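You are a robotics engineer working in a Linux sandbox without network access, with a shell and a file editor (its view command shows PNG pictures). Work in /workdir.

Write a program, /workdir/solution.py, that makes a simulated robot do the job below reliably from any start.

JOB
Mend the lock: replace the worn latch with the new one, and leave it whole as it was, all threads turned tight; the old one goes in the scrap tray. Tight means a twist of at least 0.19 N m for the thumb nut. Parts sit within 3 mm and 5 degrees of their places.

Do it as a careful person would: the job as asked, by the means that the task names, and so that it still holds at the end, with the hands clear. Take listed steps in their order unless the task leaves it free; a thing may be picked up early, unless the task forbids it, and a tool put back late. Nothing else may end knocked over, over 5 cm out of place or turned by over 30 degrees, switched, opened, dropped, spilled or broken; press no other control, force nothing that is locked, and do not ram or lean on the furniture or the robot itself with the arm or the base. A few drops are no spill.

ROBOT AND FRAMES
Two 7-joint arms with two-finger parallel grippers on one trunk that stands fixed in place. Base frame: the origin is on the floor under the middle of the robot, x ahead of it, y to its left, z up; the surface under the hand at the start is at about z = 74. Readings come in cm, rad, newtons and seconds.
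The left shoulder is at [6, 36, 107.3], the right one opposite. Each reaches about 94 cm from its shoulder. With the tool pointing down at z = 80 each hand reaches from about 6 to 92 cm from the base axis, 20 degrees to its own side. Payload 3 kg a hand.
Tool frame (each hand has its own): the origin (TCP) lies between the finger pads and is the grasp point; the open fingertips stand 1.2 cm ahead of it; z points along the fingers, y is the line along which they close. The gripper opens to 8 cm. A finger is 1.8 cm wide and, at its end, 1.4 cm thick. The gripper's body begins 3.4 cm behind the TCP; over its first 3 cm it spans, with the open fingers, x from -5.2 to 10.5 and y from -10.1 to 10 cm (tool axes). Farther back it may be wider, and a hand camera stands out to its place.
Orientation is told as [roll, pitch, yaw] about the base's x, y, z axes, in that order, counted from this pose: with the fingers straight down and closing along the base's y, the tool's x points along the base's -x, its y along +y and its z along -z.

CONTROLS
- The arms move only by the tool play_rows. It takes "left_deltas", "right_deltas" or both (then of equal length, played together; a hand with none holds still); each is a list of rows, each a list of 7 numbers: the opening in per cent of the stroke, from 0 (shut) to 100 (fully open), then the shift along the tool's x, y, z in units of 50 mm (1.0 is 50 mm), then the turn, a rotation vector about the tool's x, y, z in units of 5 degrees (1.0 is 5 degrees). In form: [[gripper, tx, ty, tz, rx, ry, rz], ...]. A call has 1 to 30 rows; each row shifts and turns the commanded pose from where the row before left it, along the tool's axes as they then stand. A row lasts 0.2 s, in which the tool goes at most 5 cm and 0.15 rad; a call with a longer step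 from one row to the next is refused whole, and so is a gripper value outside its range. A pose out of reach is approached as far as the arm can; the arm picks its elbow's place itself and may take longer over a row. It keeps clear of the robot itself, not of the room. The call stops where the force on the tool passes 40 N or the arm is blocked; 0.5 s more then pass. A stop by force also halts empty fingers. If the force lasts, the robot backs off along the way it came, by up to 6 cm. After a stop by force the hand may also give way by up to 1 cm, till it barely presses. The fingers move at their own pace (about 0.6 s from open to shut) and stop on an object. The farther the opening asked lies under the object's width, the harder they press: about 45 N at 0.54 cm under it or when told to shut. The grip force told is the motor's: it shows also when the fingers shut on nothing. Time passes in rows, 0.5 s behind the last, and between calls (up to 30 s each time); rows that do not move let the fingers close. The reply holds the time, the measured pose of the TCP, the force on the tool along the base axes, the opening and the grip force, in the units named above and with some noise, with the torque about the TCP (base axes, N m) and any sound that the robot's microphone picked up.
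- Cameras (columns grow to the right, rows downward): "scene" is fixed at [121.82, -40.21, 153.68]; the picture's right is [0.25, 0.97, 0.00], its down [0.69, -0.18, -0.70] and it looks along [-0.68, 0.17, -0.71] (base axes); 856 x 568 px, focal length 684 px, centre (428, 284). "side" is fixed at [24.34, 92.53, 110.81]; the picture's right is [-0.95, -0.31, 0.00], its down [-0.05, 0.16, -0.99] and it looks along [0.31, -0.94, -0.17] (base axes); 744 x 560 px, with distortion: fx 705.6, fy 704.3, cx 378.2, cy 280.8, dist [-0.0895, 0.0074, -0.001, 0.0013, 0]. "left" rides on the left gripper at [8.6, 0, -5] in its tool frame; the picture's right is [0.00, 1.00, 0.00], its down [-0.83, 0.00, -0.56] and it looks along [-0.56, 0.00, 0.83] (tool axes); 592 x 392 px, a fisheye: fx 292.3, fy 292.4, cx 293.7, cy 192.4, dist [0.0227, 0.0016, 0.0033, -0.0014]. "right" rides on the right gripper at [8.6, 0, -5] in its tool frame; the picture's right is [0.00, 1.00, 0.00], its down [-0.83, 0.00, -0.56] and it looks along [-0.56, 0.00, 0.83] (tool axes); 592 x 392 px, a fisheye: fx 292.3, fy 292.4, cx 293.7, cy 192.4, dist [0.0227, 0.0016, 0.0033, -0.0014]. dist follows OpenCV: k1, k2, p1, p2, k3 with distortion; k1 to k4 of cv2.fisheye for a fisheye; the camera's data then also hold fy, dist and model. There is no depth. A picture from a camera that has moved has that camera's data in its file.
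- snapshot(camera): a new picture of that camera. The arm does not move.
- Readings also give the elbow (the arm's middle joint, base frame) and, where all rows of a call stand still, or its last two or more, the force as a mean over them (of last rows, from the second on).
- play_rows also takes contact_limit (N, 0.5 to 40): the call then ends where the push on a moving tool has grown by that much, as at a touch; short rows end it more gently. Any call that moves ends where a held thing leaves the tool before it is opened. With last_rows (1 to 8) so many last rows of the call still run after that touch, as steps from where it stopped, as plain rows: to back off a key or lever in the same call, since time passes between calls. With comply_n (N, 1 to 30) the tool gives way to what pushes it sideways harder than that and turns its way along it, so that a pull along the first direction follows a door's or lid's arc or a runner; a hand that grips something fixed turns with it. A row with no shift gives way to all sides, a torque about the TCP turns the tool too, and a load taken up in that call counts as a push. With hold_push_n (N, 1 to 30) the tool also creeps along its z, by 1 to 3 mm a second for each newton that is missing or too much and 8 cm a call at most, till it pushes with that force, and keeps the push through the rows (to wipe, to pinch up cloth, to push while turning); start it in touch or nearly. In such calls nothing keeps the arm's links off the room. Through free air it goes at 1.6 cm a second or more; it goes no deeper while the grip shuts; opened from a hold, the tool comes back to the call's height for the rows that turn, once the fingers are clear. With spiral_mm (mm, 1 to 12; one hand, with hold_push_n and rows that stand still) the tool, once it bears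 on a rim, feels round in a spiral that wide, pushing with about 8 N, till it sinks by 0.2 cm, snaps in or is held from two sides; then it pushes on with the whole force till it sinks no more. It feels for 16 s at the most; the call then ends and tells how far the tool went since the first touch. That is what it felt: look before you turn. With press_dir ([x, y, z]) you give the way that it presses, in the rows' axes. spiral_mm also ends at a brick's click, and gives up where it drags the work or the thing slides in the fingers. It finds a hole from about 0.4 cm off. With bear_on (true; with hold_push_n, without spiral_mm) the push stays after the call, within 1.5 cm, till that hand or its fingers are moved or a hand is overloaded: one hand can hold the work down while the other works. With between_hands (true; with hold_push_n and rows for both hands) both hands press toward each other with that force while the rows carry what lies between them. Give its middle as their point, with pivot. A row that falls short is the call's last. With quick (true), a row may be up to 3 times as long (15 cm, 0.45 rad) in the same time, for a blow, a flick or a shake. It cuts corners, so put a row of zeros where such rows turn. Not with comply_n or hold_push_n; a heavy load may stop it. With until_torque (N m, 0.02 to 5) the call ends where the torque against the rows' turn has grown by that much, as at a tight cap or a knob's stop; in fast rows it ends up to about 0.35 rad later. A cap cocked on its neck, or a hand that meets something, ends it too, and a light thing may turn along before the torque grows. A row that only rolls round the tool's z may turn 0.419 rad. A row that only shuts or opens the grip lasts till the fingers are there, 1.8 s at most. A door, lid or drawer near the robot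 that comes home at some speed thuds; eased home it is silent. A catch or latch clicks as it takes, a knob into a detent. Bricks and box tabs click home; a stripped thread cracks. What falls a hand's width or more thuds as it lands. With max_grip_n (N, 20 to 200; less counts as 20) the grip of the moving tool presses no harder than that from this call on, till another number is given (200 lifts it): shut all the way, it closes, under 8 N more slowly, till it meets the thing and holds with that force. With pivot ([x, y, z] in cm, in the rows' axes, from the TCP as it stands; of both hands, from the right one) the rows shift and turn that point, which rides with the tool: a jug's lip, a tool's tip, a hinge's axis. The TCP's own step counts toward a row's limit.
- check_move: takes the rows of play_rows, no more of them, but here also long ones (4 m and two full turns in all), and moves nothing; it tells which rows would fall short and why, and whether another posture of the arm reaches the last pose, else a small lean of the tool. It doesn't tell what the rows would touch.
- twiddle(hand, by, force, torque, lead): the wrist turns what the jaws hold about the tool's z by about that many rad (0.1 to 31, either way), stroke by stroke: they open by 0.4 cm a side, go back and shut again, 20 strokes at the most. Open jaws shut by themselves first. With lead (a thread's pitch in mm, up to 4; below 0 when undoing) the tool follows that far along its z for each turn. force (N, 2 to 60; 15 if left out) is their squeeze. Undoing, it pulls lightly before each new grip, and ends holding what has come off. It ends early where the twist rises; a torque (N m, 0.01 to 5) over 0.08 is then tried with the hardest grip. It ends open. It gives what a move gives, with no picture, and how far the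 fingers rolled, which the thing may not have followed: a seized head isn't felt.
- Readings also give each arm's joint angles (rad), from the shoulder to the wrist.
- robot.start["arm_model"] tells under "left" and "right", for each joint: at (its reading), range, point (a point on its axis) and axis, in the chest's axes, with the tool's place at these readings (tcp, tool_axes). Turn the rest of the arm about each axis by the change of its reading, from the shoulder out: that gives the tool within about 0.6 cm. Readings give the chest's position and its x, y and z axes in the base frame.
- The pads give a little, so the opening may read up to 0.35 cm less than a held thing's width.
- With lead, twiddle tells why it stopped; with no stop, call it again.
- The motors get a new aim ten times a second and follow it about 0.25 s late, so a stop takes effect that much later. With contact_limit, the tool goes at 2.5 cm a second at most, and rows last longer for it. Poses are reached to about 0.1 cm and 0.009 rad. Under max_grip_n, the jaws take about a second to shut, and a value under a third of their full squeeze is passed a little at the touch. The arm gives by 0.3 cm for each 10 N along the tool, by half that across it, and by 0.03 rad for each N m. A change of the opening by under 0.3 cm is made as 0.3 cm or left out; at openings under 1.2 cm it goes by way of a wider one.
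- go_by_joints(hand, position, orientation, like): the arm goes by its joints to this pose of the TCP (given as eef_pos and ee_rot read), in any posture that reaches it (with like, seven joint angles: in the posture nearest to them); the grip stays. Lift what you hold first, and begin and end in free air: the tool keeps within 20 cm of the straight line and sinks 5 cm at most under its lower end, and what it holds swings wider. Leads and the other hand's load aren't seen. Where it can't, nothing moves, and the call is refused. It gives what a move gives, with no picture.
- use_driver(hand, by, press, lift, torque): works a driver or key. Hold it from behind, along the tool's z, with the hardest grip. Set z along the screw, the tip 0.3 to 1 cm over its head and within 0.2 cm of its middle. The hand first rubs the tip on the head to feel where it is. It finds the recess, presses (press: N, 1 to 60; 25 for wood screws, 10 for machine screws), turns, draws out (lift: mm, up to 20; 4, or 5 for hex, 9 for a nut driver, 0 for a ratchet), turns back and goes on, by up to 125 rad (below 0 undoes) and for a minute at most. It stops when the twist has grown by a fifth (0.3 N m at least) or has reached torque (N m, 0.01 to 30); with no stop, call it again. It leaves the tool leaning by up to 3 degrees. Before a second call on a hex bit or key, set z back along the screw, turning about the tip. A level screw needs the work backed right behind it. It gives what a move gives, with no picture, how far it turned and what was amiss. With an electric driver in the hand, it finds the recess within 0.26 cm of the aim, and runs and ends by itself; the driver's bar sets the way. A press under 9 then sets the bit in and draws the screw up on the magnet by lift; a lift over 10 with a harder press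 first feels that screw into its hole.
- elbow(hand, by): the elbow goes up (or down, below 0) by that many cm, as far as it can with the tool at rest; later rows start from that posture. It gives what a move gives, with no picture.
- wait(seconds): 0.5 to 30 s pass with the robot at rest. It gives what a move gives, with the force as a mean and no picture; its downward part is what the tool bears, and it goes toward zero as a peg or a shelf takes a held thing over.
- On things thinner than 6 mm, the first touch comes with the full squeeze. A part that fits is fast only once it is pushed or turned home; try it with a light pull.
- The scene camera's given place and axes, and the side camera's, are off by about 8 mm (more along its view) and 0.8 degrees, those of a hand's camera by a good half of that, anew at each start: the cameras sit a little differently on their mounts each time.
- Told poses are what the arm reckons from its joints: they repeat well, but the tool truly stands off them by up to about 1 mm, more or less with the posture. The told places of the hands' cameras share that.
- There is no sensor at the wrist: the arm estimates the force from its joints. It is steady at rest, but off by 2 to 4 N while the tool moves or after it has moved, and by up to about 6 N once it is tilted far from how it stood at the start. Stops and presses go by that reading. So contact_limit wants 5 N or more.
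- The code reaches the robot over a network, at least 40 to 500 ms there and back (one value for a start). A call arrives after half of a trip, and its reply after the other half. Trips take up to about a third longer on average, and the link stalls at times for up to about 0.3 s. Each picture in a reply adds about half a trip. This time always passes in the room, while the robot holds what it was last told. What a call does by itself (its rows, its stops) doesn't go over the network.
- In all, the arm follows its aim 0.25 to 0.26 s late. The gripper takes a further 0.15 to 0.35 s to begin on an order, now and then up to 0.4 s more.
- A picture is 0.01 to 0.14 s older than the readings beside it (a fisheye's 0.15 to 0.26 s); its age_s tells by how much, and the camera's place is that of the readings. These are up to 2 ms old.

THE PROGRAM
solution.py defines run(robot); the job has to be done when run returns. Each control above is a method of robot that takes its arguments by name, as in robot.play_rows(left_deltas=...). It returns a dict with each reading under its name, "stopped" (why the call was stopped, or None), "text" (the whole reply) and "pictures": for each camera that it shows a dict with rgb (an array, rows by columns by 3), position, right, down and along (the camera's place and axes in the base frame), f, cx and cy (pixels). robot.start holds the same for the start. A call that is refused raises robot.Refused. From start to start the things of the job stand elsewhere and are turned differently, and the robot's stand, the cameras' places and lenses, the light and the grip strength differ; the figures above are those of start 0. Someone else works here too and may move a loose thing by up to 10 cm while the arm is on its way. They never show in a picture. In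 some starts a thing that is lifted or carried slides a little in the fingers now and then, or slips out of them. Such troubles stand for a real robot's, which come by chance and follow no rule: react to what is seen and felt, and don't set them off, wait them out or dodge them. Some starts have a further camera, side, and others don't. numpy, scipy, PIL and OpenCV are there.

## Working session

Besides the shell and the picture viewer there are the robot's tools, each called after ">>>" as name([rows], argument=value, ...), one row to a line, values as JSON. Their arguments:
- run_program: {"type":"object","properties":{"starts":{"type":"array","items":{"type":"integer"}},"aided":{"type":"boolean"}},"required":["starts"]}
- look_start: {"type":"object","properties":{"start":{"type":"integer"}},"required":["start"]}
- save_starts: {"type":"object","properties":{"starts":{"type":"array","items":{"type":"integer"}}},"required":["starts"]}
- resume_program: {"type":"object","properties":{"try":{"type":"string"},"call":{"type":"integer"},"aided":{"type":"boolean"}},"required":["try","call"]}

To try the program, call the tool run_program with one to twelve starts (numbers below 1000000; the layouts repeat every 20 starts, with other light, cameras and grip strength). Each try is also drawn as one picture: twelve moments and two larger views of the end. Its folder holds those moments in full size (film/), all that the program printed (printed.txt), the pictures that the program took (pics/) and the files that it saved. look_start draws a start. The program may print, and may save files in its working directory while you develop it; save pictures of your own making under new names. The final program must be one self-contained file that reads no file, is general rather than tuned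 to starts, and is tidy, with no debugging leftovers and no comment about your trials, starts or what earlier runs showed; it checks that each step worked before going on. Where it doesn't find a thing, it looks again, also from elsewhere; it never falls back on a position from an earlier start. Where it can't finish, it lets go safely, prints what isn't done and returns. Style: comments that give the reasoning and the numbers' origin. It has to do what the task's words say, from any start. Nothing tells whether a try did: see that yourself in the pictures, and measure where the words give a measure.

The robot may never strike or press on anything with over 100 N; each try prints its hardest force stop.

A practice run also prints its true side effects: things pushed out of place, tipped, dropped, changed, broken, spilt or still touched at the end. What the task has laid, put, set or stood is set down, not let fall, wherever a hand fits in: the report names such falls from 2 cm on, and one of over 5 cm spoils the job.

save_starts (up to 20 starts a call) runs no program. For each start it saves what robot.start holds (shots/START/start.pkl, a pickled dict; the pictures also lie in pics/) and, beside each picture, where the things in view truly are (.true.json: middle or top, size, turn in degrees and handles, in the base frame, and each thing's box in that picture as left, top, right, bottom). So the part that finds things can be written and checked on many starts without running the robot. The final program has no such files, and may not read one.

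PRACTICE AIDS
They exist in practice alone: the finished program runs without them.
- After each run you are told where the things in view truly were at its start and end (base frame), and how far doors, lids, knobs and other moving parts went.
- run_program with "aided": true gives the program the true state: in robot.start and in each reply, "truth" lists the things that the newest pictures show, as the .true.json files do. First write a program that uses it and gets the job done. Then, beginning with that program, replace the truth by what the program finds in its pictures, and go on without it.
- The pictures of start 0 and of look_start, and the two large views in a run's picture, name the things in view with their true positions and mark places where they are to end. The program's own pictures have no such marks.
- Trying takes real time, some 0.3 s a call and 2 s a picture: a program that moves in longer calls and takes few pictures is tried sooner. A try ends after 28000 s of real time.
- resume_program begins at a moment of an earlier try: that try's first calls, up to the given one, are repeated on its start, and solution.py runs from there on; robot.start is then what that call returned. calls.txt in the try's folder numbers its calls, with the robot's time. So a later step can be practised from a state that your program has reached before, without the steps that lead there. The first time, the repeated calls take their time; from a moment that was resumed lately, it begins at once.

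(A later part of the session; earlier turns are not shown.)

View /workdir/v/scenes0.png

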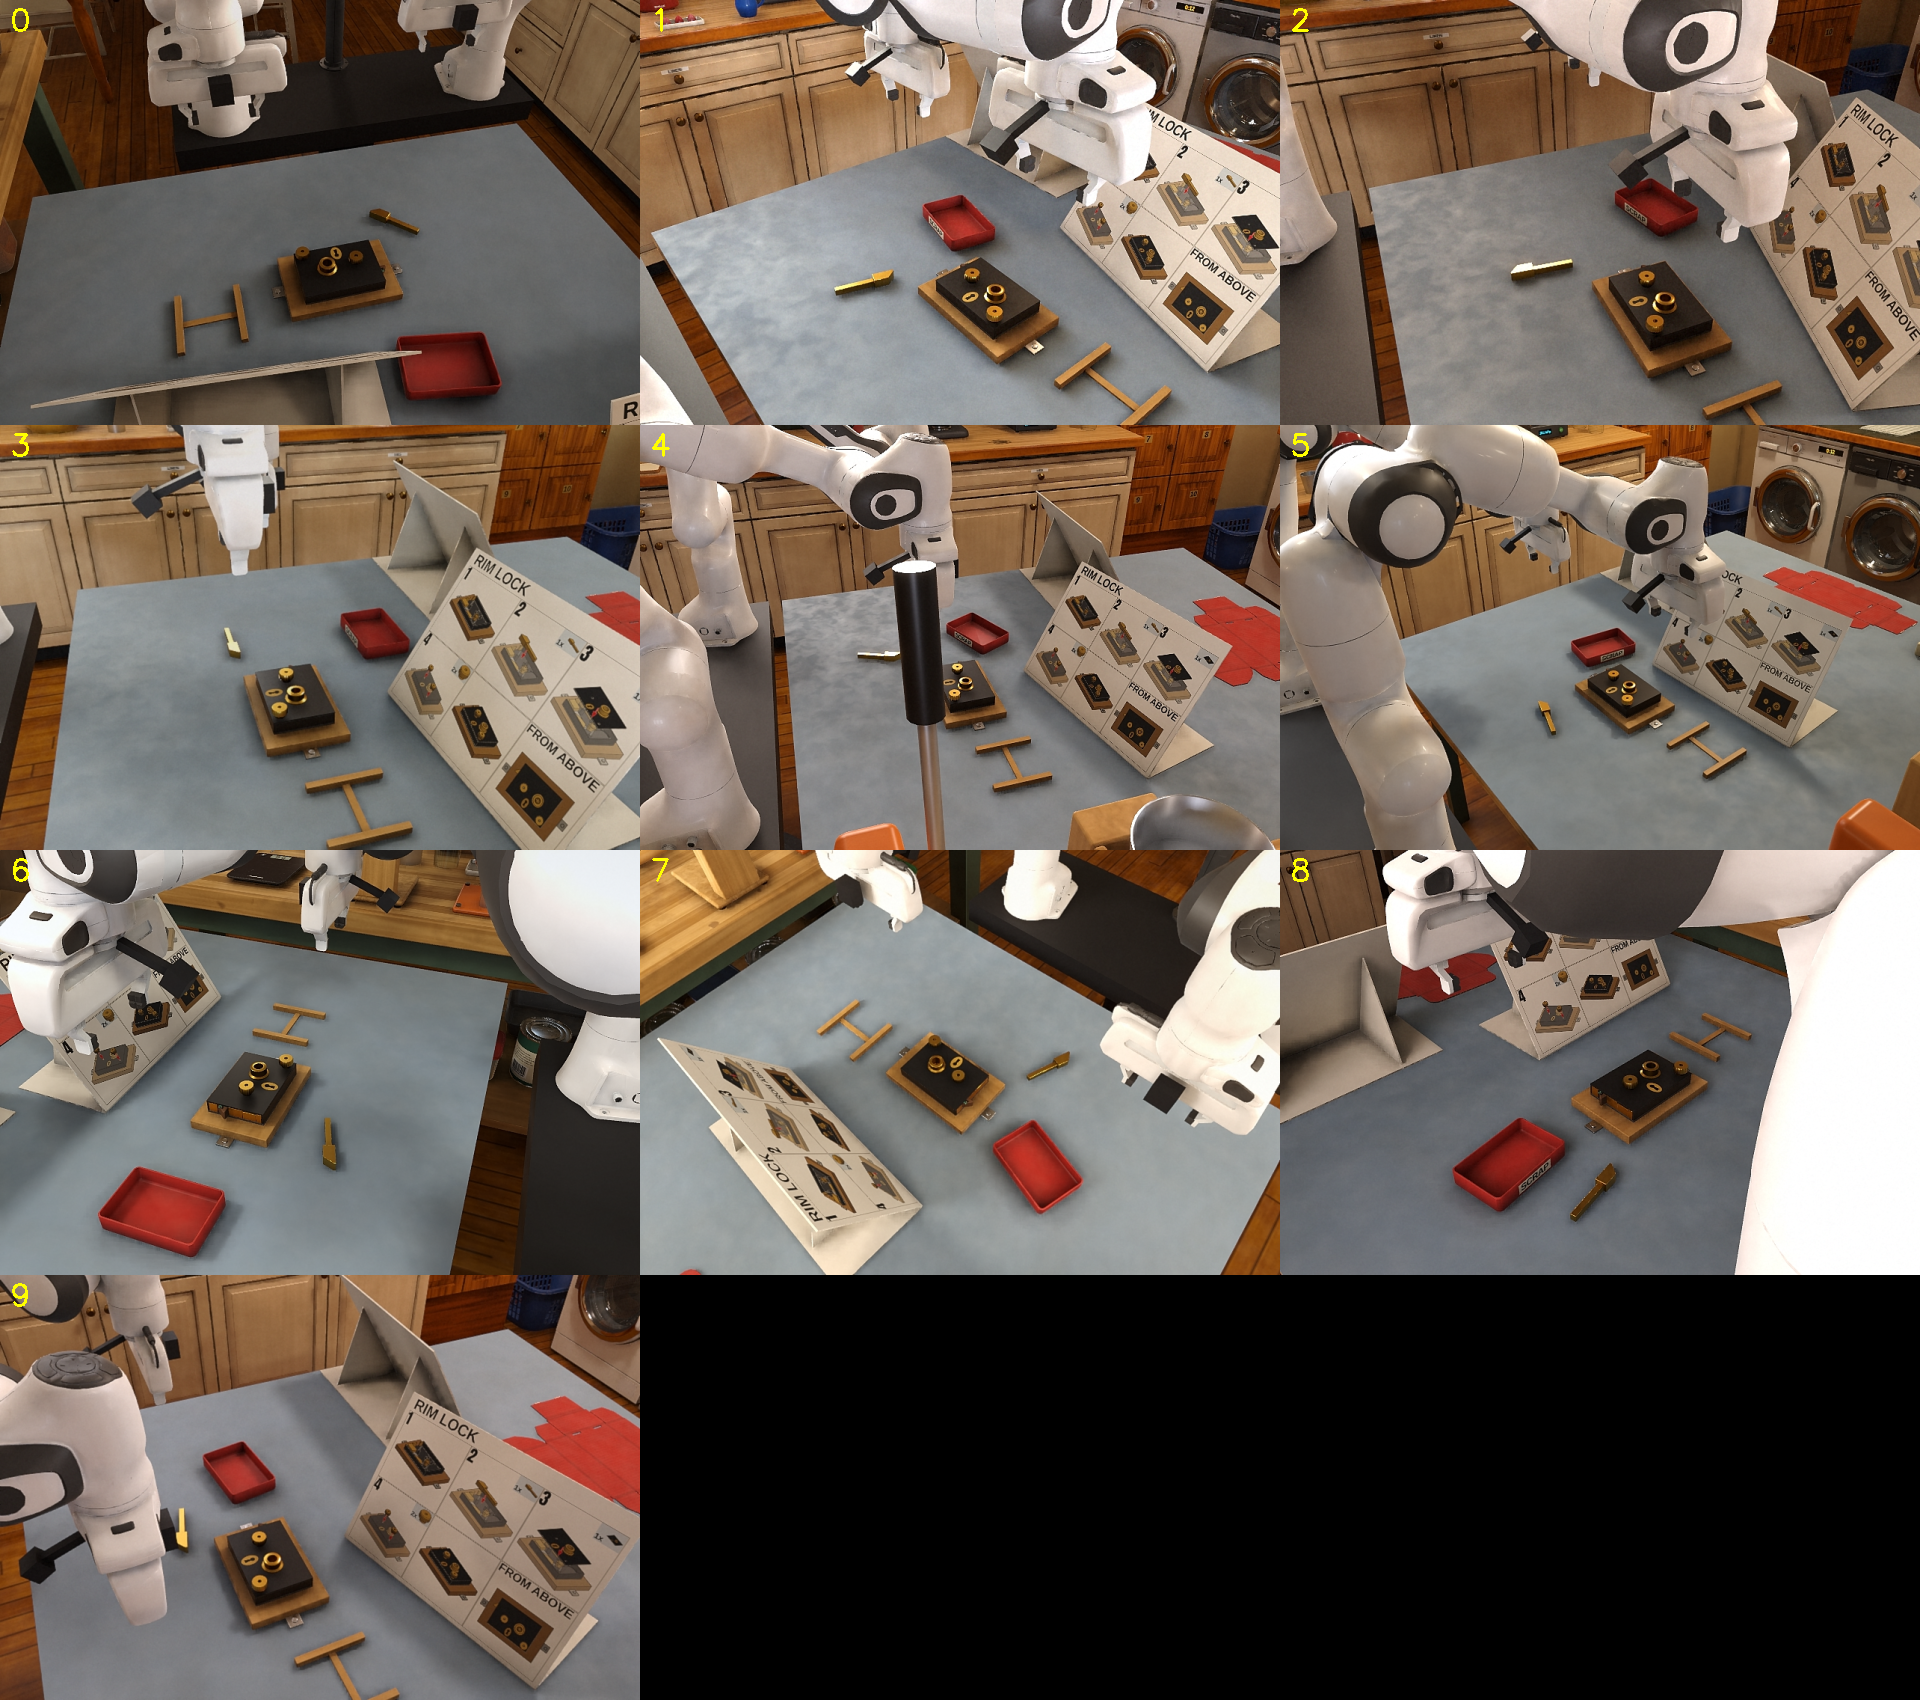

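```bash
cd /workdir; cat > base.py <<'E'
import numpy as np, cv2, pickle
from scipy.spatial.transform import Rotation as Rot
R0=np.diag([-1.,1,-1])
def rot(roll=0,pitch=0,yaw=0): return Rot.from_euler('xyz',[roll,pitch,yaw]).as_matrix()@R0
class Arm:
    def __init__(s,robot,side):
        s.r=robot;s.side=side;s.last=robot.start;s.grip=min(100,robot.start[side+'_grip_width']/8*100)
    def pose(s):
        return np.array(s.last[s.side+'_eef_pos'],float),rot(*s.last[s.side+'_ee_rot'])
    def rows(s,p1,R1,step=3.,ang=0.13,grip=None):
        p,R=s.pose();p1=np.array(p1,float)
        rv=Rot.from_matrix(R.T@R1).as_rotvec()
        n=max(1,int(np.ceil(max(np.linalg.norm(p1-p)/step,np.linalg.norm(rv)/ang))))
        if grip is not None:s.grip=grip
        out=[];Rk=R
        for k in range(n):
            out.append([s.grip,*(Rk.T@(p1-p)/n/5),*np.degrees(rv/n)/5]);Rk=Rk@Rot.from_rotvec(rv/n).as_matrix()
        return [[float(x) for x in r] for r in out]
    def play(s,rows,**k):
        for i in range(0,len(rows),30):
            s.last=s.r.play_rows(**{s.side+'_deltas':rows[i:i+30]},**k)
            if s.last['stopped']:print('STOP',s.last['stopped']);break
        return s.last
    def go(s,p,R=None,step=3.,grip=None,**k):
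        if R is None:R=s.pose()[1]
        return s.play(s.rows(p,R,step,grip=grip),**k)
    def jaws(s,g,n=1,**k):
        s.grip=g;return s.play([[g,0,0,0,0,0,0]]*n,**k)
    def snap(s,name=None,cam=None):
        r=s.r.snapshot(camera=cam or s.side);s.last=r
        if name: pickle.dump(r,open(name+'.pkl','wb'))
        return r['pictures'][cam or s.side]
    def show(s,t=''):
        L=s.last;print(t,L['time_s'],*[(k,L[s.side+'_'+k]) for k in('eef_pos','ee_rot','force','ft_torque','grip_width','gripper_force')],L['stopped'])
E
cat base.py > solution.py; cat >> solution.py <<'E'
def run(robot):
    a=Arm(robot,'right')
    r=a.go([52,-21,100],rot());print(r['text'],r.keys(),list(r['pictures']))
    a.snap('a0')
    a.go([63,-21,90],rot());a.show();a.snap('a1')
    a.go([64,-21,85],rot());a.show();a.snap('a2')
    a.go([64,-21,86],rot(yaw=-1.3));a.show();a.snap('a3')
    a.go([64,-16,84],rot(yaw=-1.57));a.show();a.snap('a4')
    a.go([53,-5,81],rot());a.show();a.snap('a5')
    a.go([53,-5,79],rot(yaw=-.8));a.show();a.snap('a6')
    a.go([60,-40,92],rot());a.show();a.snap('a7')
    a.go([68,-30,92],rot(pitch=-.5));a.show();a.snap('a8')
    a.go([68,-42,92],rot(pitch=-.5));a.show();a.snap('a9')
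    a.go([68,-52,92],rot(pitch=-.5));a.show();a.snap('a10')
    a.go([60,-40,100],rot());a.show()
E
```

```text
(no output)
```

>>> run_program(starts=[0], aided=true)

```text
start 0: the program crashed; ended at 2 s after 2 calls; force stops 0; side effects: none; picture: runs/002_start0/film.png
truly, at the start (base frame, cm): new latch middle [52.2, -5.3, 74.8], turned 44.0 degrees; lock cover middle [64.0, -21.0, 79.0], turned -90.0 degrees; thumb nut middle [63.6, -17.6, 79.2], turned -90.0 degrees; thumb nut middle [60.2, -27.0, 79.2], turned -90.0 degrees; worn latch middle [66.2, -17.8, 77.0], turned -90.0 degrees; lock scrap top [86.0, -8.7, 74.4], turned -100.0 degrees; cover rest middle [67.0, -45.5, 74.6], turned -90.0 degrees; leaflet middle [88.0, -41.2, 87.3], turned -95.0 degrees
truly, at the end (base frame, cm): new latch middle [52.2, -5.3, 74.8], turned 44.0 degrees; lock cover middle [64.0, -21.0, 79.0], turned -90.0 degrees; thumb nut middle [63.6, -17.6, 79.2], turned -90.0 degrees; thumb nut middle [60.2, -27.0, 79.2], turned -90.0 degrees; worn latch middle [66.2, -17.8, 77.0], turned -90.0 degrees; lock scrap top [86.0, -8.7, 74.4], turned -100.0 degrees; cover rest middle [67.0, -45.5, 74.6], turned -90.0 degrees; scrap tray middle [86.0, -8.7, 75.5], turned -100.0 degrees; leaflet middle [88.0, -41.2, 87.3], turned -95.0 degrees
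time_s: 1.9
left_eef_pos: [40.67, 5.71, 108.26]
left_ee_rot: [0.002, 0.0, 0.0]
left_force: [0.3, -0.2, -0.1]
left_ft_torque: [-0.07, -0.12, 0.03]
left_grip_width: 8.0
left_gripper_force: 0.1
left_joint angles: [0.555, -0.272, 0.154, 2.335, 0.047, 1.077, 0.682]
left_elbow: [4.81, 35.29, 139.93]
right_eef_pos: [51.9, -21.0, 99.96]
right_ee_rot: [-0.002, 0.002, 0.0]
right_force: [1.2, 0.8, 0.7]
right_ft_torque: [-0.16, 0.15, 0.0]
right_grip_width: 8.0
right_gripper_force: 0.0
right_joint angles: [0.106, -0.101, 0.209, 2.382, 0.024, 0.86, 0.298]
right_elbow: [10.69, -33.8, 139.51]
right joints allow a turn about the tool's z of: [1.745, -3.84]
chest position: [-0.0, 0.0, 107.29]
chest axes: [[1.0, 0.0, 0.0], [0.0, 1.0, 0.0001], [0.0, -0.0001, 1.0]] dict_keys(['stopped', 'text', 'time_s', 'left_eef_pos', 'left_ee_rot', 'left_force', 'left_ft_torque', 'left_grip_width', 'left_gripper_force', 'left_joint angles', 'left_elbow', 'right_eef_pos', 'right_ee_rot', 'right_force', 'right_ft_torque', 'right_grip_width', 'right_gripper_force', 'right_joint angles', 'right_elbow', "right joints allow a turn about the tool's z of", 'chest position', 'chest axes', 'truth', 'pictures']) []
Traceback (most recent call last):
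  File "solution.py", line 39, in run
    a.go([63,-21,90],rot());a.show();a.snap('a1')
    ~~~~^^^^^^^^^^^^^^^^^^^
  File "solution.py", line 26, in go
    return s.play(s.rows(p,R,step,grip=grip),**k)
                  ~~~~~~^^^^^^^^^^^^^^^^^^^^
  File "solution.py", line 11, in rows
    p,R=s.pose();p1=np.array(p1,float)
        ~~~~~~^^
  File "solution.py", line 9, in pose
    return np.array(s.last[s.side+'_eef_pos'],float),rot(*s.last[s.side+'_ee_rot'])
                    ~~~~~~^^^^^^^^^^^^^^^^^^^
KeyError: 'right_eef_pos'
```

```bash
cd /workdir; sed -i 's/r=s.r.snapshot(camera=cam or s.side);s.last=r/r=s.r.snapshot(camera=cam or s.side);r["state"]={k:v for k,v in s.last.items() if k!="pictures"}/' base.py solution.py; ls -R runs/002_start0; cat runs/002_start0/calls.txt
```

```text
runs/002_start0:
a0.pkl
calls.txt
film
film.png
pics
printed.txt
solution.py

runs/002_start0/film:
00_0s.png
01_0s.png
02_0s.png
03_0s.png
04_0s.png
05_0s.png
06_2s.png
07_2s.png
08_2s.png
09_2s.png
10_2s.png
11_2s.png

runs/002_start0/pics:
000_left.json
000_left.png
000_right.json
000_right.png
000_scene.json
000_scene.png
000_side.json
000_side.png
002_right.json
002_right.png
1 1.9 s play_rows
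2 2.0 s snapshot
```

>>> run_program(starts=[0], aided=true)

```text
start 0: the program ran to its end; ended at 27 s after 23 calls; force stops 0; side effects: none; picture: runs/003_start0/film.png
truly, at the start (base frame, cm): new latch middle [52.2, -5.3, 74.8], turned 44.0 degrees; lock cover middle [64.0, -21.0, 79.0], turned -90.0 degrees; thumb nut middle [63.6, -17.6, 79.2], turned -90.0 degrees; thumb nut middle [60.2, -27.0, 79.2], turned -90.0 degrees; worn latch middle [66.2, -17.8, 77.0], turned -90.0 degrees; lock scrap top [86.0, -8.7, 74.4], turned -100.0 degrees; cover rest middle [67.0, -45.5, 74.6], turned -90.0 degrees; leaflet middle [88.0, -41.2, 87.3], turned -95.0 degrees
truly, at the end (base frame, cm): new latch middle [52.2, -5.3, 74.8], turned 44.0 degrees; lock cover middle [64.0, -21.0, 79.0], turned -90.0 degrees; thumb nut middle [63.6, -17.6, 79.2], turned -90.0 degrees; thumb nut middle [60.2, -27.0, 79.2], turned -90.0 degrees; worn latch middle [66.2, -17.8, 77.0], turned -90.0 degrees; lock scrap top [86.0, -8.7, 74.4], turned -100.0 degrees; cover rest middle [67.0, -45.5, 74.6], turned -90.0 degrees; leaflet middle [88.0, -41.2, 87.3], turned -95.0 degrees
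0001], [0.0001, -0.0001, 1.0]] dict_keys(['stopped', 'text', 'time_s', 'left_eef_pos', 'left_ee_rot', 'left_force', 'left_ft_torque', 'left_grip_width', 'left_gripper_force', 'left_joint angles', 'left_elbow', 'right_eef_pos', 'right_ee_rot', 'right_force', 'right_ft_torque', 'right_grip_width', 'right_gripper_force', 'right_joint angles', 'right_elbow', "right joints allow a turn about the tool's z of", 'chest position', 'chest axes', 'truth', 'pictures']) []
 3.7 ('eef_pos', [63.05, -20.98, 90.11]) ('ee_rot', [0.0, 0.002, 0.0]) ('force', [0.5, 0.6, 0.8]) ('ft_torque', [-0.21, 0.09, -0.19]) ('grip_width', 8.0) ('gripper_force', 0.2) None
 5.3 ('eef_pos', [64.07, -20.97, 84.91]) ('ee_rot', [0.0, 0.002, 0.0]) ('force', [1.0, 0.8, 0.1]) ('ft_torque', [-0.15, 0.12, -0.07]) ('grip_width', 8.0) ('gripper_force', 0.0) None
 8.3 ('eef_pos', [63.97, -21.03, 86.08]) ('ee_rot', [0.007, 0.0, -1.3]) ('force', [1.3, 1.0, 0.6]) ('ft_torque', [-0.23, 0.13, -0.12]) ('grip_width', 8.0) ('gripper_force', 0.0) None
 9.9 ('eef_pos', [63.98, -16.0, 84.0]) ('ee_rot', [0.002, 0.0, -1.571]) ('force', [0.7, 0.1, 1.0]) ('ft_torque', [-0.14, -0.03, 0.01]) ('grip_width', 8.0) ('gripper_force', 0.1) None
 13.4 ('eef_pos', [52.97, -4.98, 81.0]) ('ee_rot', [-0.004, 0.003, 0.002]) ('force', [0.7, 0.0, -0.1]) ('ft_torque', [-0.06, 0.06, -0.11]) ('grip_width', 8.0) ('gripper_force', 0.1) None
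 15.6 ('eef_pos', [53.02, -5.08, 78.96]) ('ee_rot', [0.002, 0.002, -0.799]) ('force', [1.0, -0.2, 0.3]) ('ft_torque', [0.0, 0.17, 0.08]) ('grip_width', 8.0) ('gripper_force', 0.1) None
 19.1 ('eef_pos', [59.97, -39.98, 91.97]) ('ee_rot', [0.003, 0.0, 0.0]) ('force', [0.6, 0.1, 0.4]) ('ft_torque', [-0.12, 0.07, -0.1]) ('grip_width', 8.0) ('gripper_force', 0.0) None
 21.0 ('eef_pos', [68.0, -30.0, 92.07]) ('ee_rot', [0.0, -0.496, -0.007]) ('force', [1.0, 0.3, 1.8]) ('ft_torque', [-0.15, 0.01, -0.14]) ('grip_width', 8.0) ('gripper_force', 0.1) None
 22.8 ('eef_pos', [68.08, -41.99, 91.97]) ('ee_rot', [-0.006, -0.503, 0.012]) ('force', [0.9, 0.6, 0.9]) ('ft_torque', [-0.24, -0.04, -0.09]) ('grip_width', 8.0) ('gripper_force', 0.1) None
 24.5 ('eef_pos', [67.96, -51.95, 91.98]) ('ee_rot', [0.005, -0.506, -0.002]) ('force', [0.6, 1.7, 1.6]) ('ft_torque', [-0.4, 0.05, -0.19]) ('grip_width', 8.0) ('gripper_force', 0.1) None
 26.6 ('eef_pos', [60.06, -40.03, 100.01]) ('ee_rot', [0.0, 0.002, -0.002]) ('force', [0.8, 0.3, 0.9]) ('ft_torque', [-0.09, -0.04, -0.05]) ('grip_width', 8.0) ('gripper_force', 0.0) None
```

```bash
cd /workdir; cat > mont.py <<'E'
import sys,pickle,cv2,numpy as np
def load(f):
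    if f.endswith('.pkl'):
        d=pickle.load(open(f,'rb'));p=d['pictures'] if 'pictures' in d else {'x':d}
        return list(p.values())[0]['rgb'][:,:,::-1].copy()
    return cv2.imread(f)
out,cols,sc=sys.argv[1],int(sys.argv[2]),float(sys.argv[3])
ims=[]
for f in sys.argv[4:]:
    im=cv2.resize(load(f),None,fx=sc,fy=sc,interpolation=cv2.INTER_CUBIC if sc>=1 else cv2.INTER_AREA)
    cv2.putText(im,'/'.join(f.split('/')[1:])[-36:],(5,18),0,.55,(0,255,255),1);ims.append(im)
H=max(i.shape[0] for i in ims);W=max(i.shape[1] for i in ims)
ims=[cv2.copyMakeBorder(i,0,H-i.shape[0],0,W-i.shape[1],0) for i in ims]
while len(ims)%cols:ims.append(ims[0]*0)
cv2.imwrite(out,np.vstack([np.hstack(ims[i:i+cols]) for i in range(0,len(ims),cols)]))
E
R=runs/003_start0; python3 mont.py v/m1.png 2 1.6 $R/a{0,1,2,3,4,7}.pkl; python3 mont.py v/m2.png 2 1.6 $R/a{5,6,8,9,10}.pkl
```

```text
(no output)
```

View /workdir/v/m1.png

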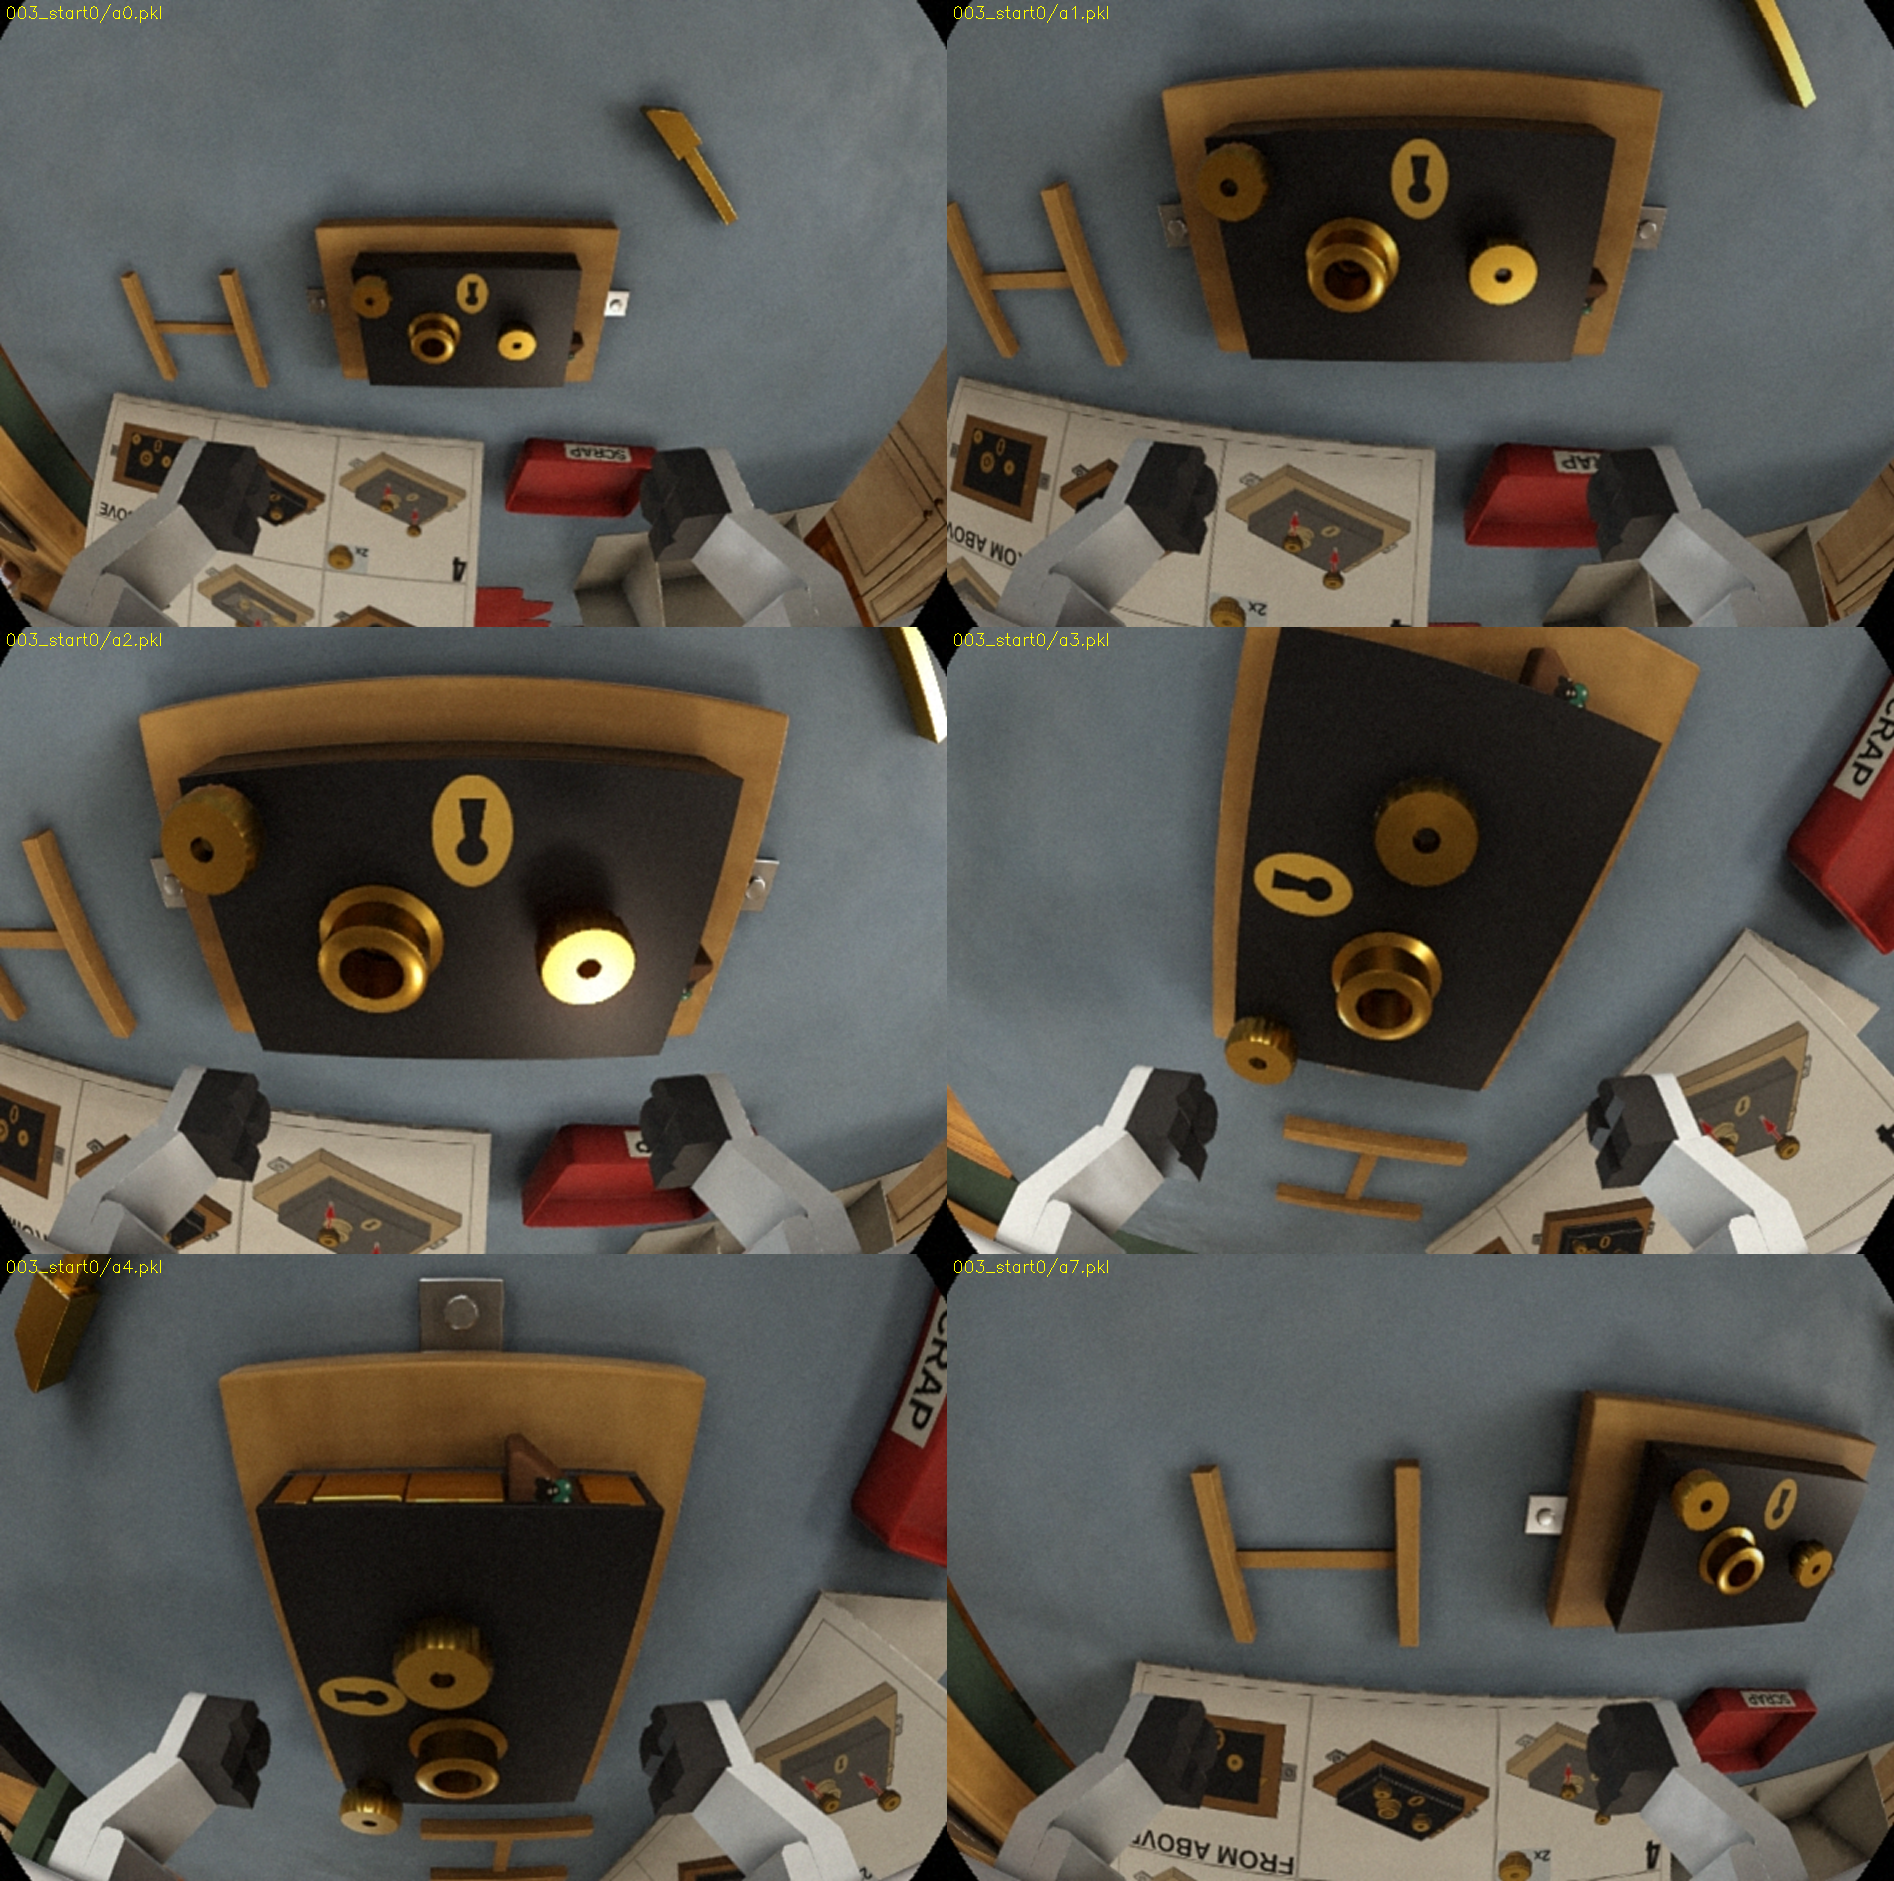

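View /workdir/v/m2.png

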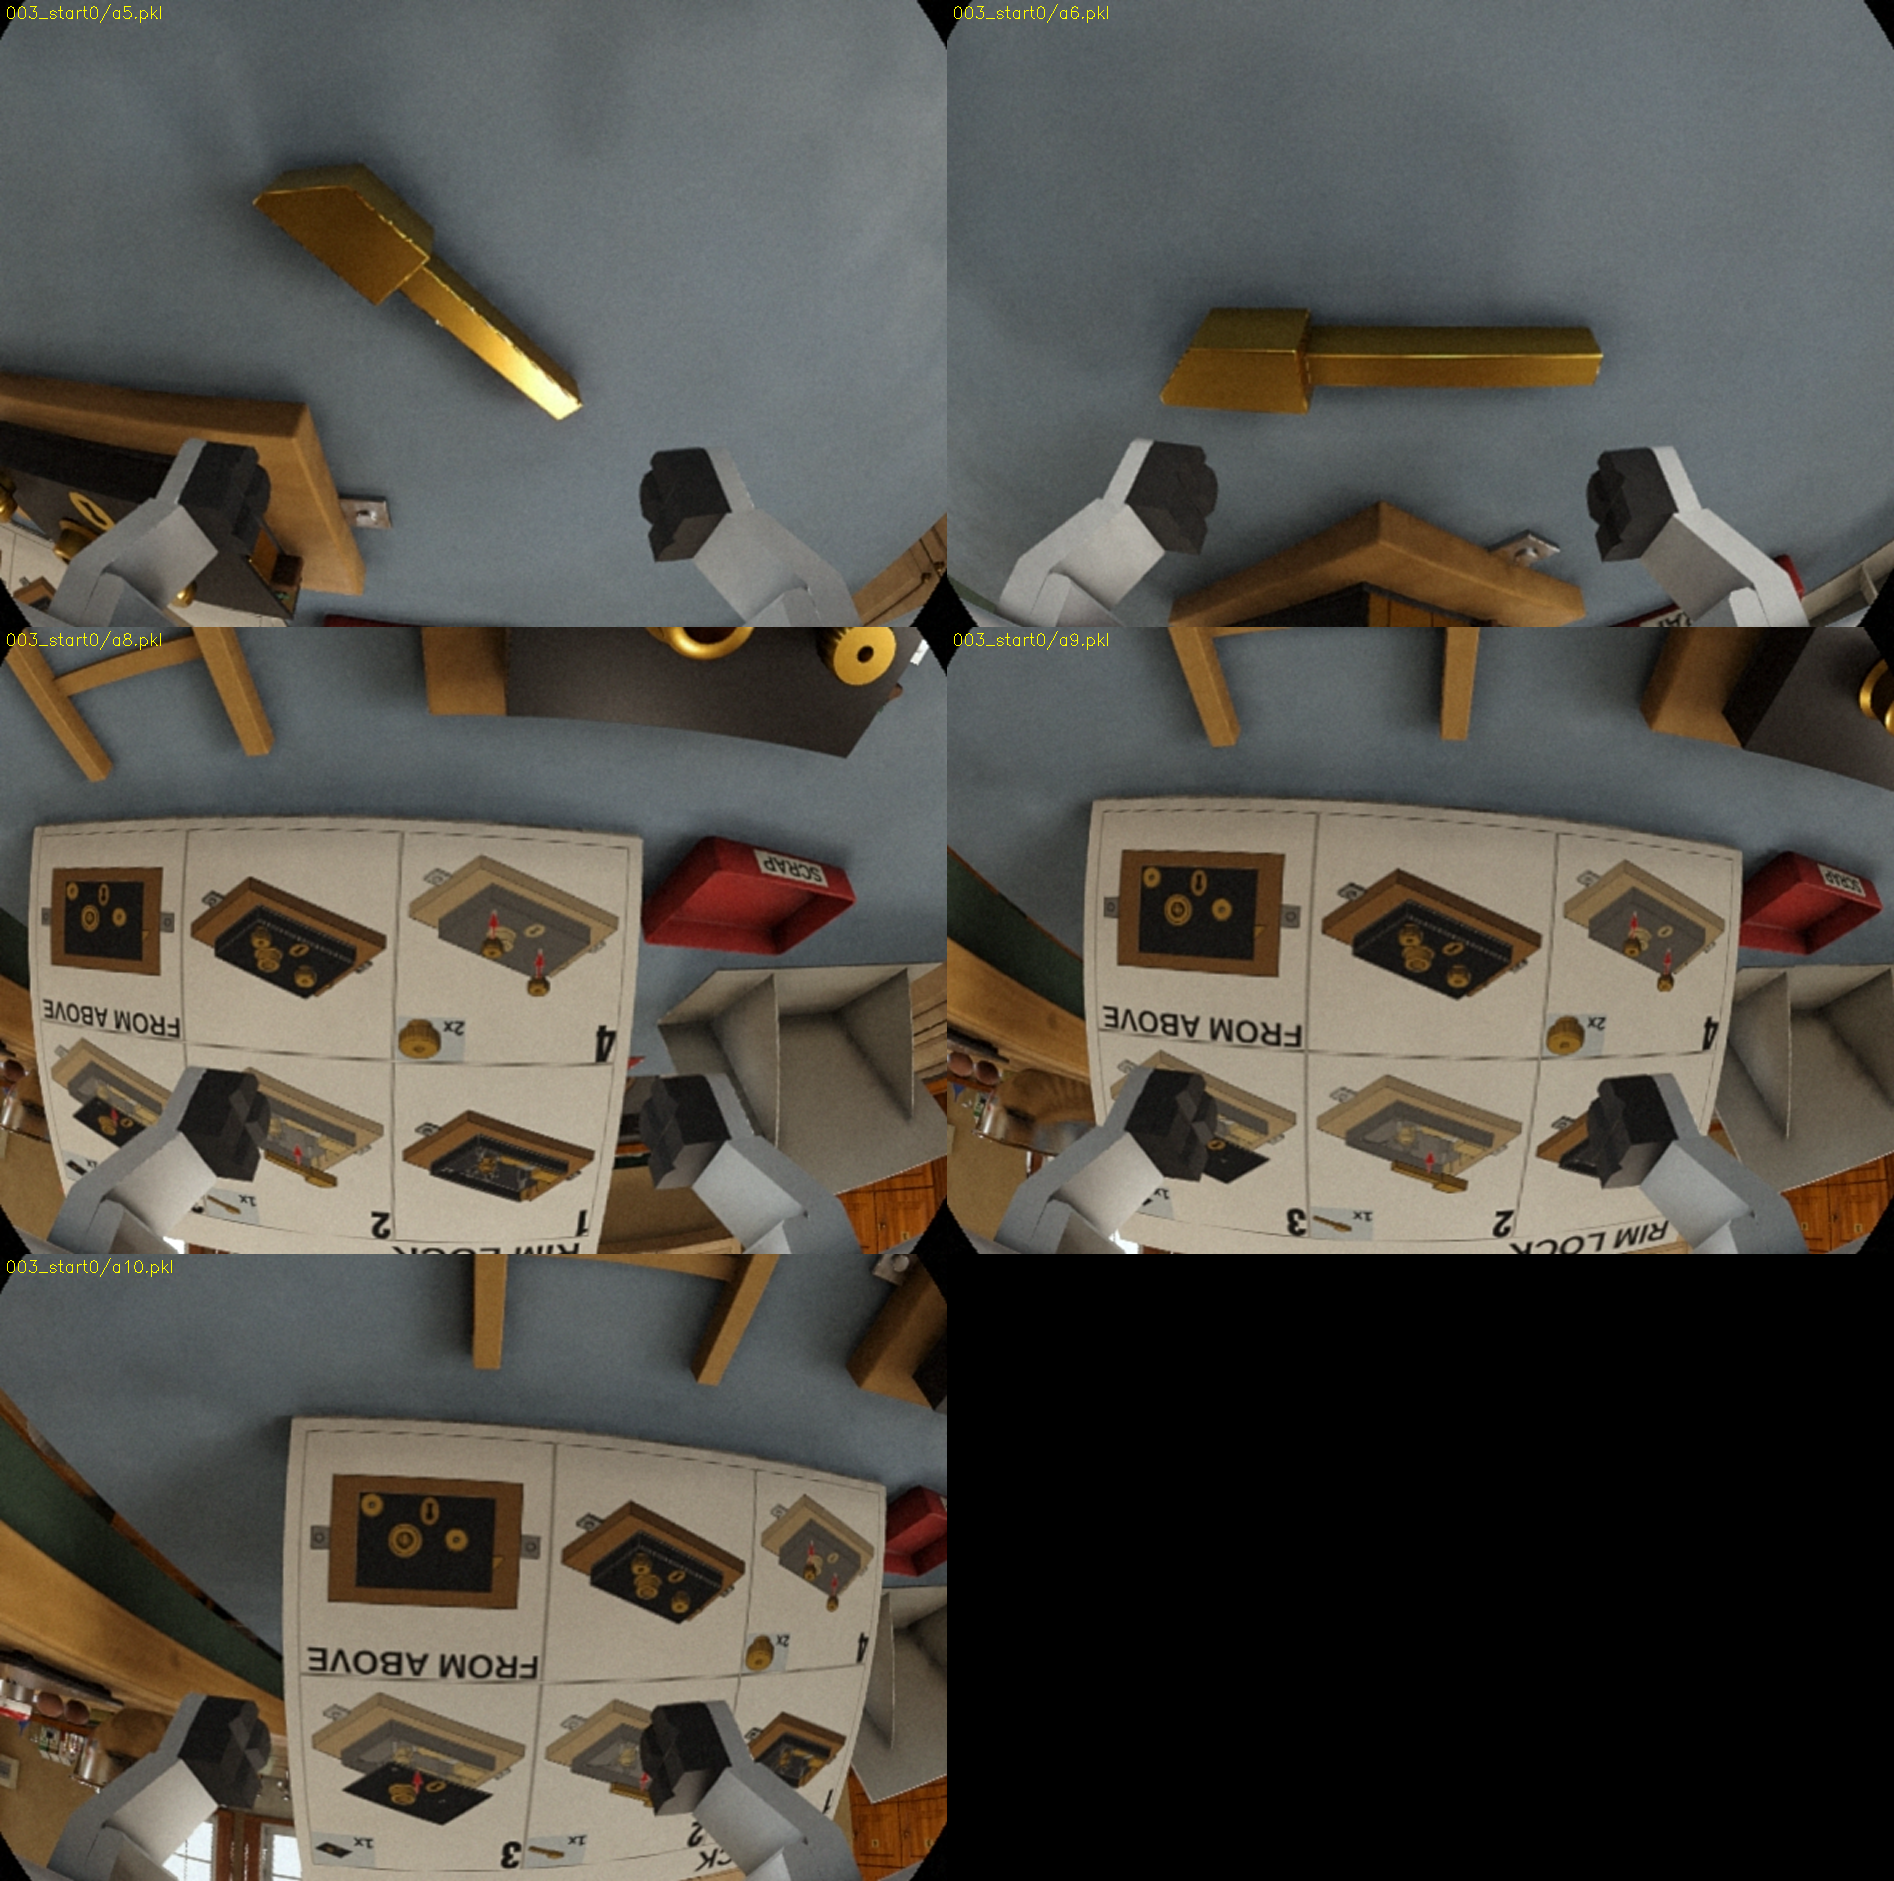

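```bash
cd /workdir; cat base.py > solution.py; cat >> solution.py <<'E'
def tr(r,n='thumb'): print('   truth',[(t['centre'],t['yaw'],t.get('tilt')) for t in r.get('truth',[]) if n in t['name']])
def run(robot):
    a=Arm(robot,'right')
    a.go([63.6,-17.6,86],rot(yaw=1.0),grip=50);a.show()
    a.go([63.6,-17.6,80.1],rot(yaw=1.0),step=1,contact_limit=8);a.show();a.snap('b0')
    a.jaws(0,max_grip_n=30);a.show();a.snap('b1')
    for i in range(6):
        a.last=robot.twiddle(hand='right',by=-6.28,force=30,lead=-1.0,torque=0.6)
        print('\n'.join(l for l in a.last['text'].split('\n') if not l.startswith(('left','chest'))));print([k for k in a.last if not k.startswith(('left','chest','right'))])
        a.snap(f'c{i}');tr(robot.snapshot(camera='scene'))
        if a.last['right_grip_width']<2.7:break
    a.grip=0 if a.last['right_grip_width']<2.7 else 50
    a.go(a.pose()[0]+[0,0,4],step=1);a.show();a.snap('d0');tr(robot.snapshot(camera='scene'))
E
```

```text
(no output)
```

>>> run_program(starts=[0], aided=true)

```text
start 0: the program ran to its end; ended at 207 s after 26 calls; force stops 0; side effects: none; picture: runs/004_start0/film.png
truly, at the start (base frame, cm): new latch middle [52.2, -5.3, 74.8], turned 44.0 degrees; lock cover middle [64.0, -21.0, 79.0], turned -90.0 degrees; thumb nut middle [63.6, -17.6, 79.2], turned -90.0 degrees; thumb nut middle [60.2, -27.0, 79.2], turned -90.0 degrees; worn latch middle [66.2, -17.8, 77.0], turned -90.0 degrees; lock scrap top [86.0, -8.7, 74.4], turned -100.0 degrees; cover rest middle [67.0, -45.5, 74.6], turned -90.0 degrees; leaflet middle [88.0, -41.2, 87.3], turned -95.0 degrees
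truly, at the end (base frame, cm): new latch middle [52.2, -5.3, 74.8], turned 44.0 degrees; lock cover middle [64.0, -21.0, 79.0], turned -90.0 degrees; thumb nut middle [63.6, -17.6, 79.8], turned -86.0 degrees; thumb nut middle [60.2, -27.0, 79.2], turned -90.0 degrees; worn latch middle [66.2, -17.8, 77.0], turned -90.0 degrees; lock scrap top [86.0, -8.7, 74.4], turned -100.0 degrees; scrap tray middle [86.0, -8.7, 75.5], turned -100.0 degrees; cover rest middle [67.0, -45.5, 74.6], turned -90.0 degrees; leaflet middle [88.0, -41.2, 87.3], turned -95.0 degrees
res']
   truth [([63.6, -17.6, 79.4], -89.0, 0), ([60.2, -27.0, 79.2], -90.0, 0)]
time_s: 101.0
right_eef_pos: [63.61, -17.61, 80.37]
right_ee_rot: [0.0, -0.002, -2.152]
right_force: [0.6, 0.4, 0.3]
right_mean force: [0.57, 0.37, 0.31]
right_ft_torque: [-0.13, 0.04, 0.01]
right_grip_width: 3.94
right_gripper_force: 0.1
right_joint angles: [-0.426, 0.782, 0.756, 1.946, -0.796, 0.744, -3.321]
right_elbow: [32.51, -41.79, 125.51]
fingers rolled: -6.283
strokes: 3
['stopped', 'text', 'time_s', 'fingers rolled', 'strokes', 'truth', 'pictures']
   truth [([63.6, -17.6, 79.5], -89.0, 0), ([60.2, -27.0, 79.2], -90.0, 0)]
time_s: 135.1
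right_eef_pos: [63.61, -17.66, 80.49]
right_ee_rot: [0.003, 0.002, -2.152]
right_force: [0.1, 0.2, 0.2]
right_mean force: [0.0, 0.2, 0.31]
right_ft_torque: [-0.1, -0.05, -0.16]
right_grip_width: 3.94
right_gripper_force: 0.1
right_joint angles: [-0.431, 0.778, 0.759, 1.951, -0.801, 0.738, -3.318]
right_elbow: [32.39, -41.91, 125.62]
fingers rolled: -6.283
strokes: 3
['stopped', 'text', 'time_s', 'fingers rolled', 'strokes', 'truth', 'pictures']
   truth [([63.6, -17.6, 79.6], -88.0, 0), ([60.2, -27.0, 79.2], -90.0, 0)]
time_s: 170.0
right_eef_pos: [63.62, -17.6, 80.71]
right_ee_rot: [0.0, 0.007, -2.154]
right_force: [1.2, 1.1, -0.2]
right_mean force: [1.17, 1.13, -0.24]
right_ft_torque: [-0.2, 0.16, 0.0]
right_grip_width: 4.02
right_gripper_force: 0.2
right_joint angles: [-0.438, 0.778, 0.766, 1.953, -0.799, 0.738, -3.318]
right_elbow: [32.31, -41.99, 125.6]
fingers rolled: -6.283
strokes: 3
['stopped', 'text', 'time_s', 'fingers rolled', 'strokes', 'truth', 'pictures']
   truth [([63.6, -17.6, 79.7], -87.0, 0), ([60.2, -27.0, 79.2], -90.0, 0)]
time_s: 204.8
right_eef_pos: [63.63, -17.6, 80.77]
right_ee_rot: [-0.005, 0.0, -2.155]
right_force: [0.4, 0.1, 0.8]
right_mean force: [0.33, -0.04, 0.78]
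right_ft_torque: [-0.14, 0.12, 0.01]
right_grip_width: 3.92
right_gripper_force: 0.0
right_joint angles: [-0.438, 0.782, 0.771, 1.946, -0.794, 0.754, -3.321]
right_elbow: [32.41, -42.02, 125.62]
fingers rolled: -6.283
strokes: 3
['stopped', 'text', 'time_s', 'fingers rolled', 'strokes', 'truth', 'pictures']
   truth [([63.6, -17.6, 79.8], -86.0, 0), ([60.2, -27.0, 79.2], -90.0, 0)]
 206.7 ('eef_pos', [63.65, -17.56, 84.77]) ('ee_rot', [-0.005, 0.0, -2.155]) ('force', [0.2, 1.2, 0.2]) ('ft_torque', [-0.15, 0.07, -0.09]) ('grip_width', 3.92) ('gripper_force', 0.1) None
   truth [([63.6, -17.6, 79.8], -86.0, 0), ([60.2, -27.0, 79.2], -90.0, 0)]
```

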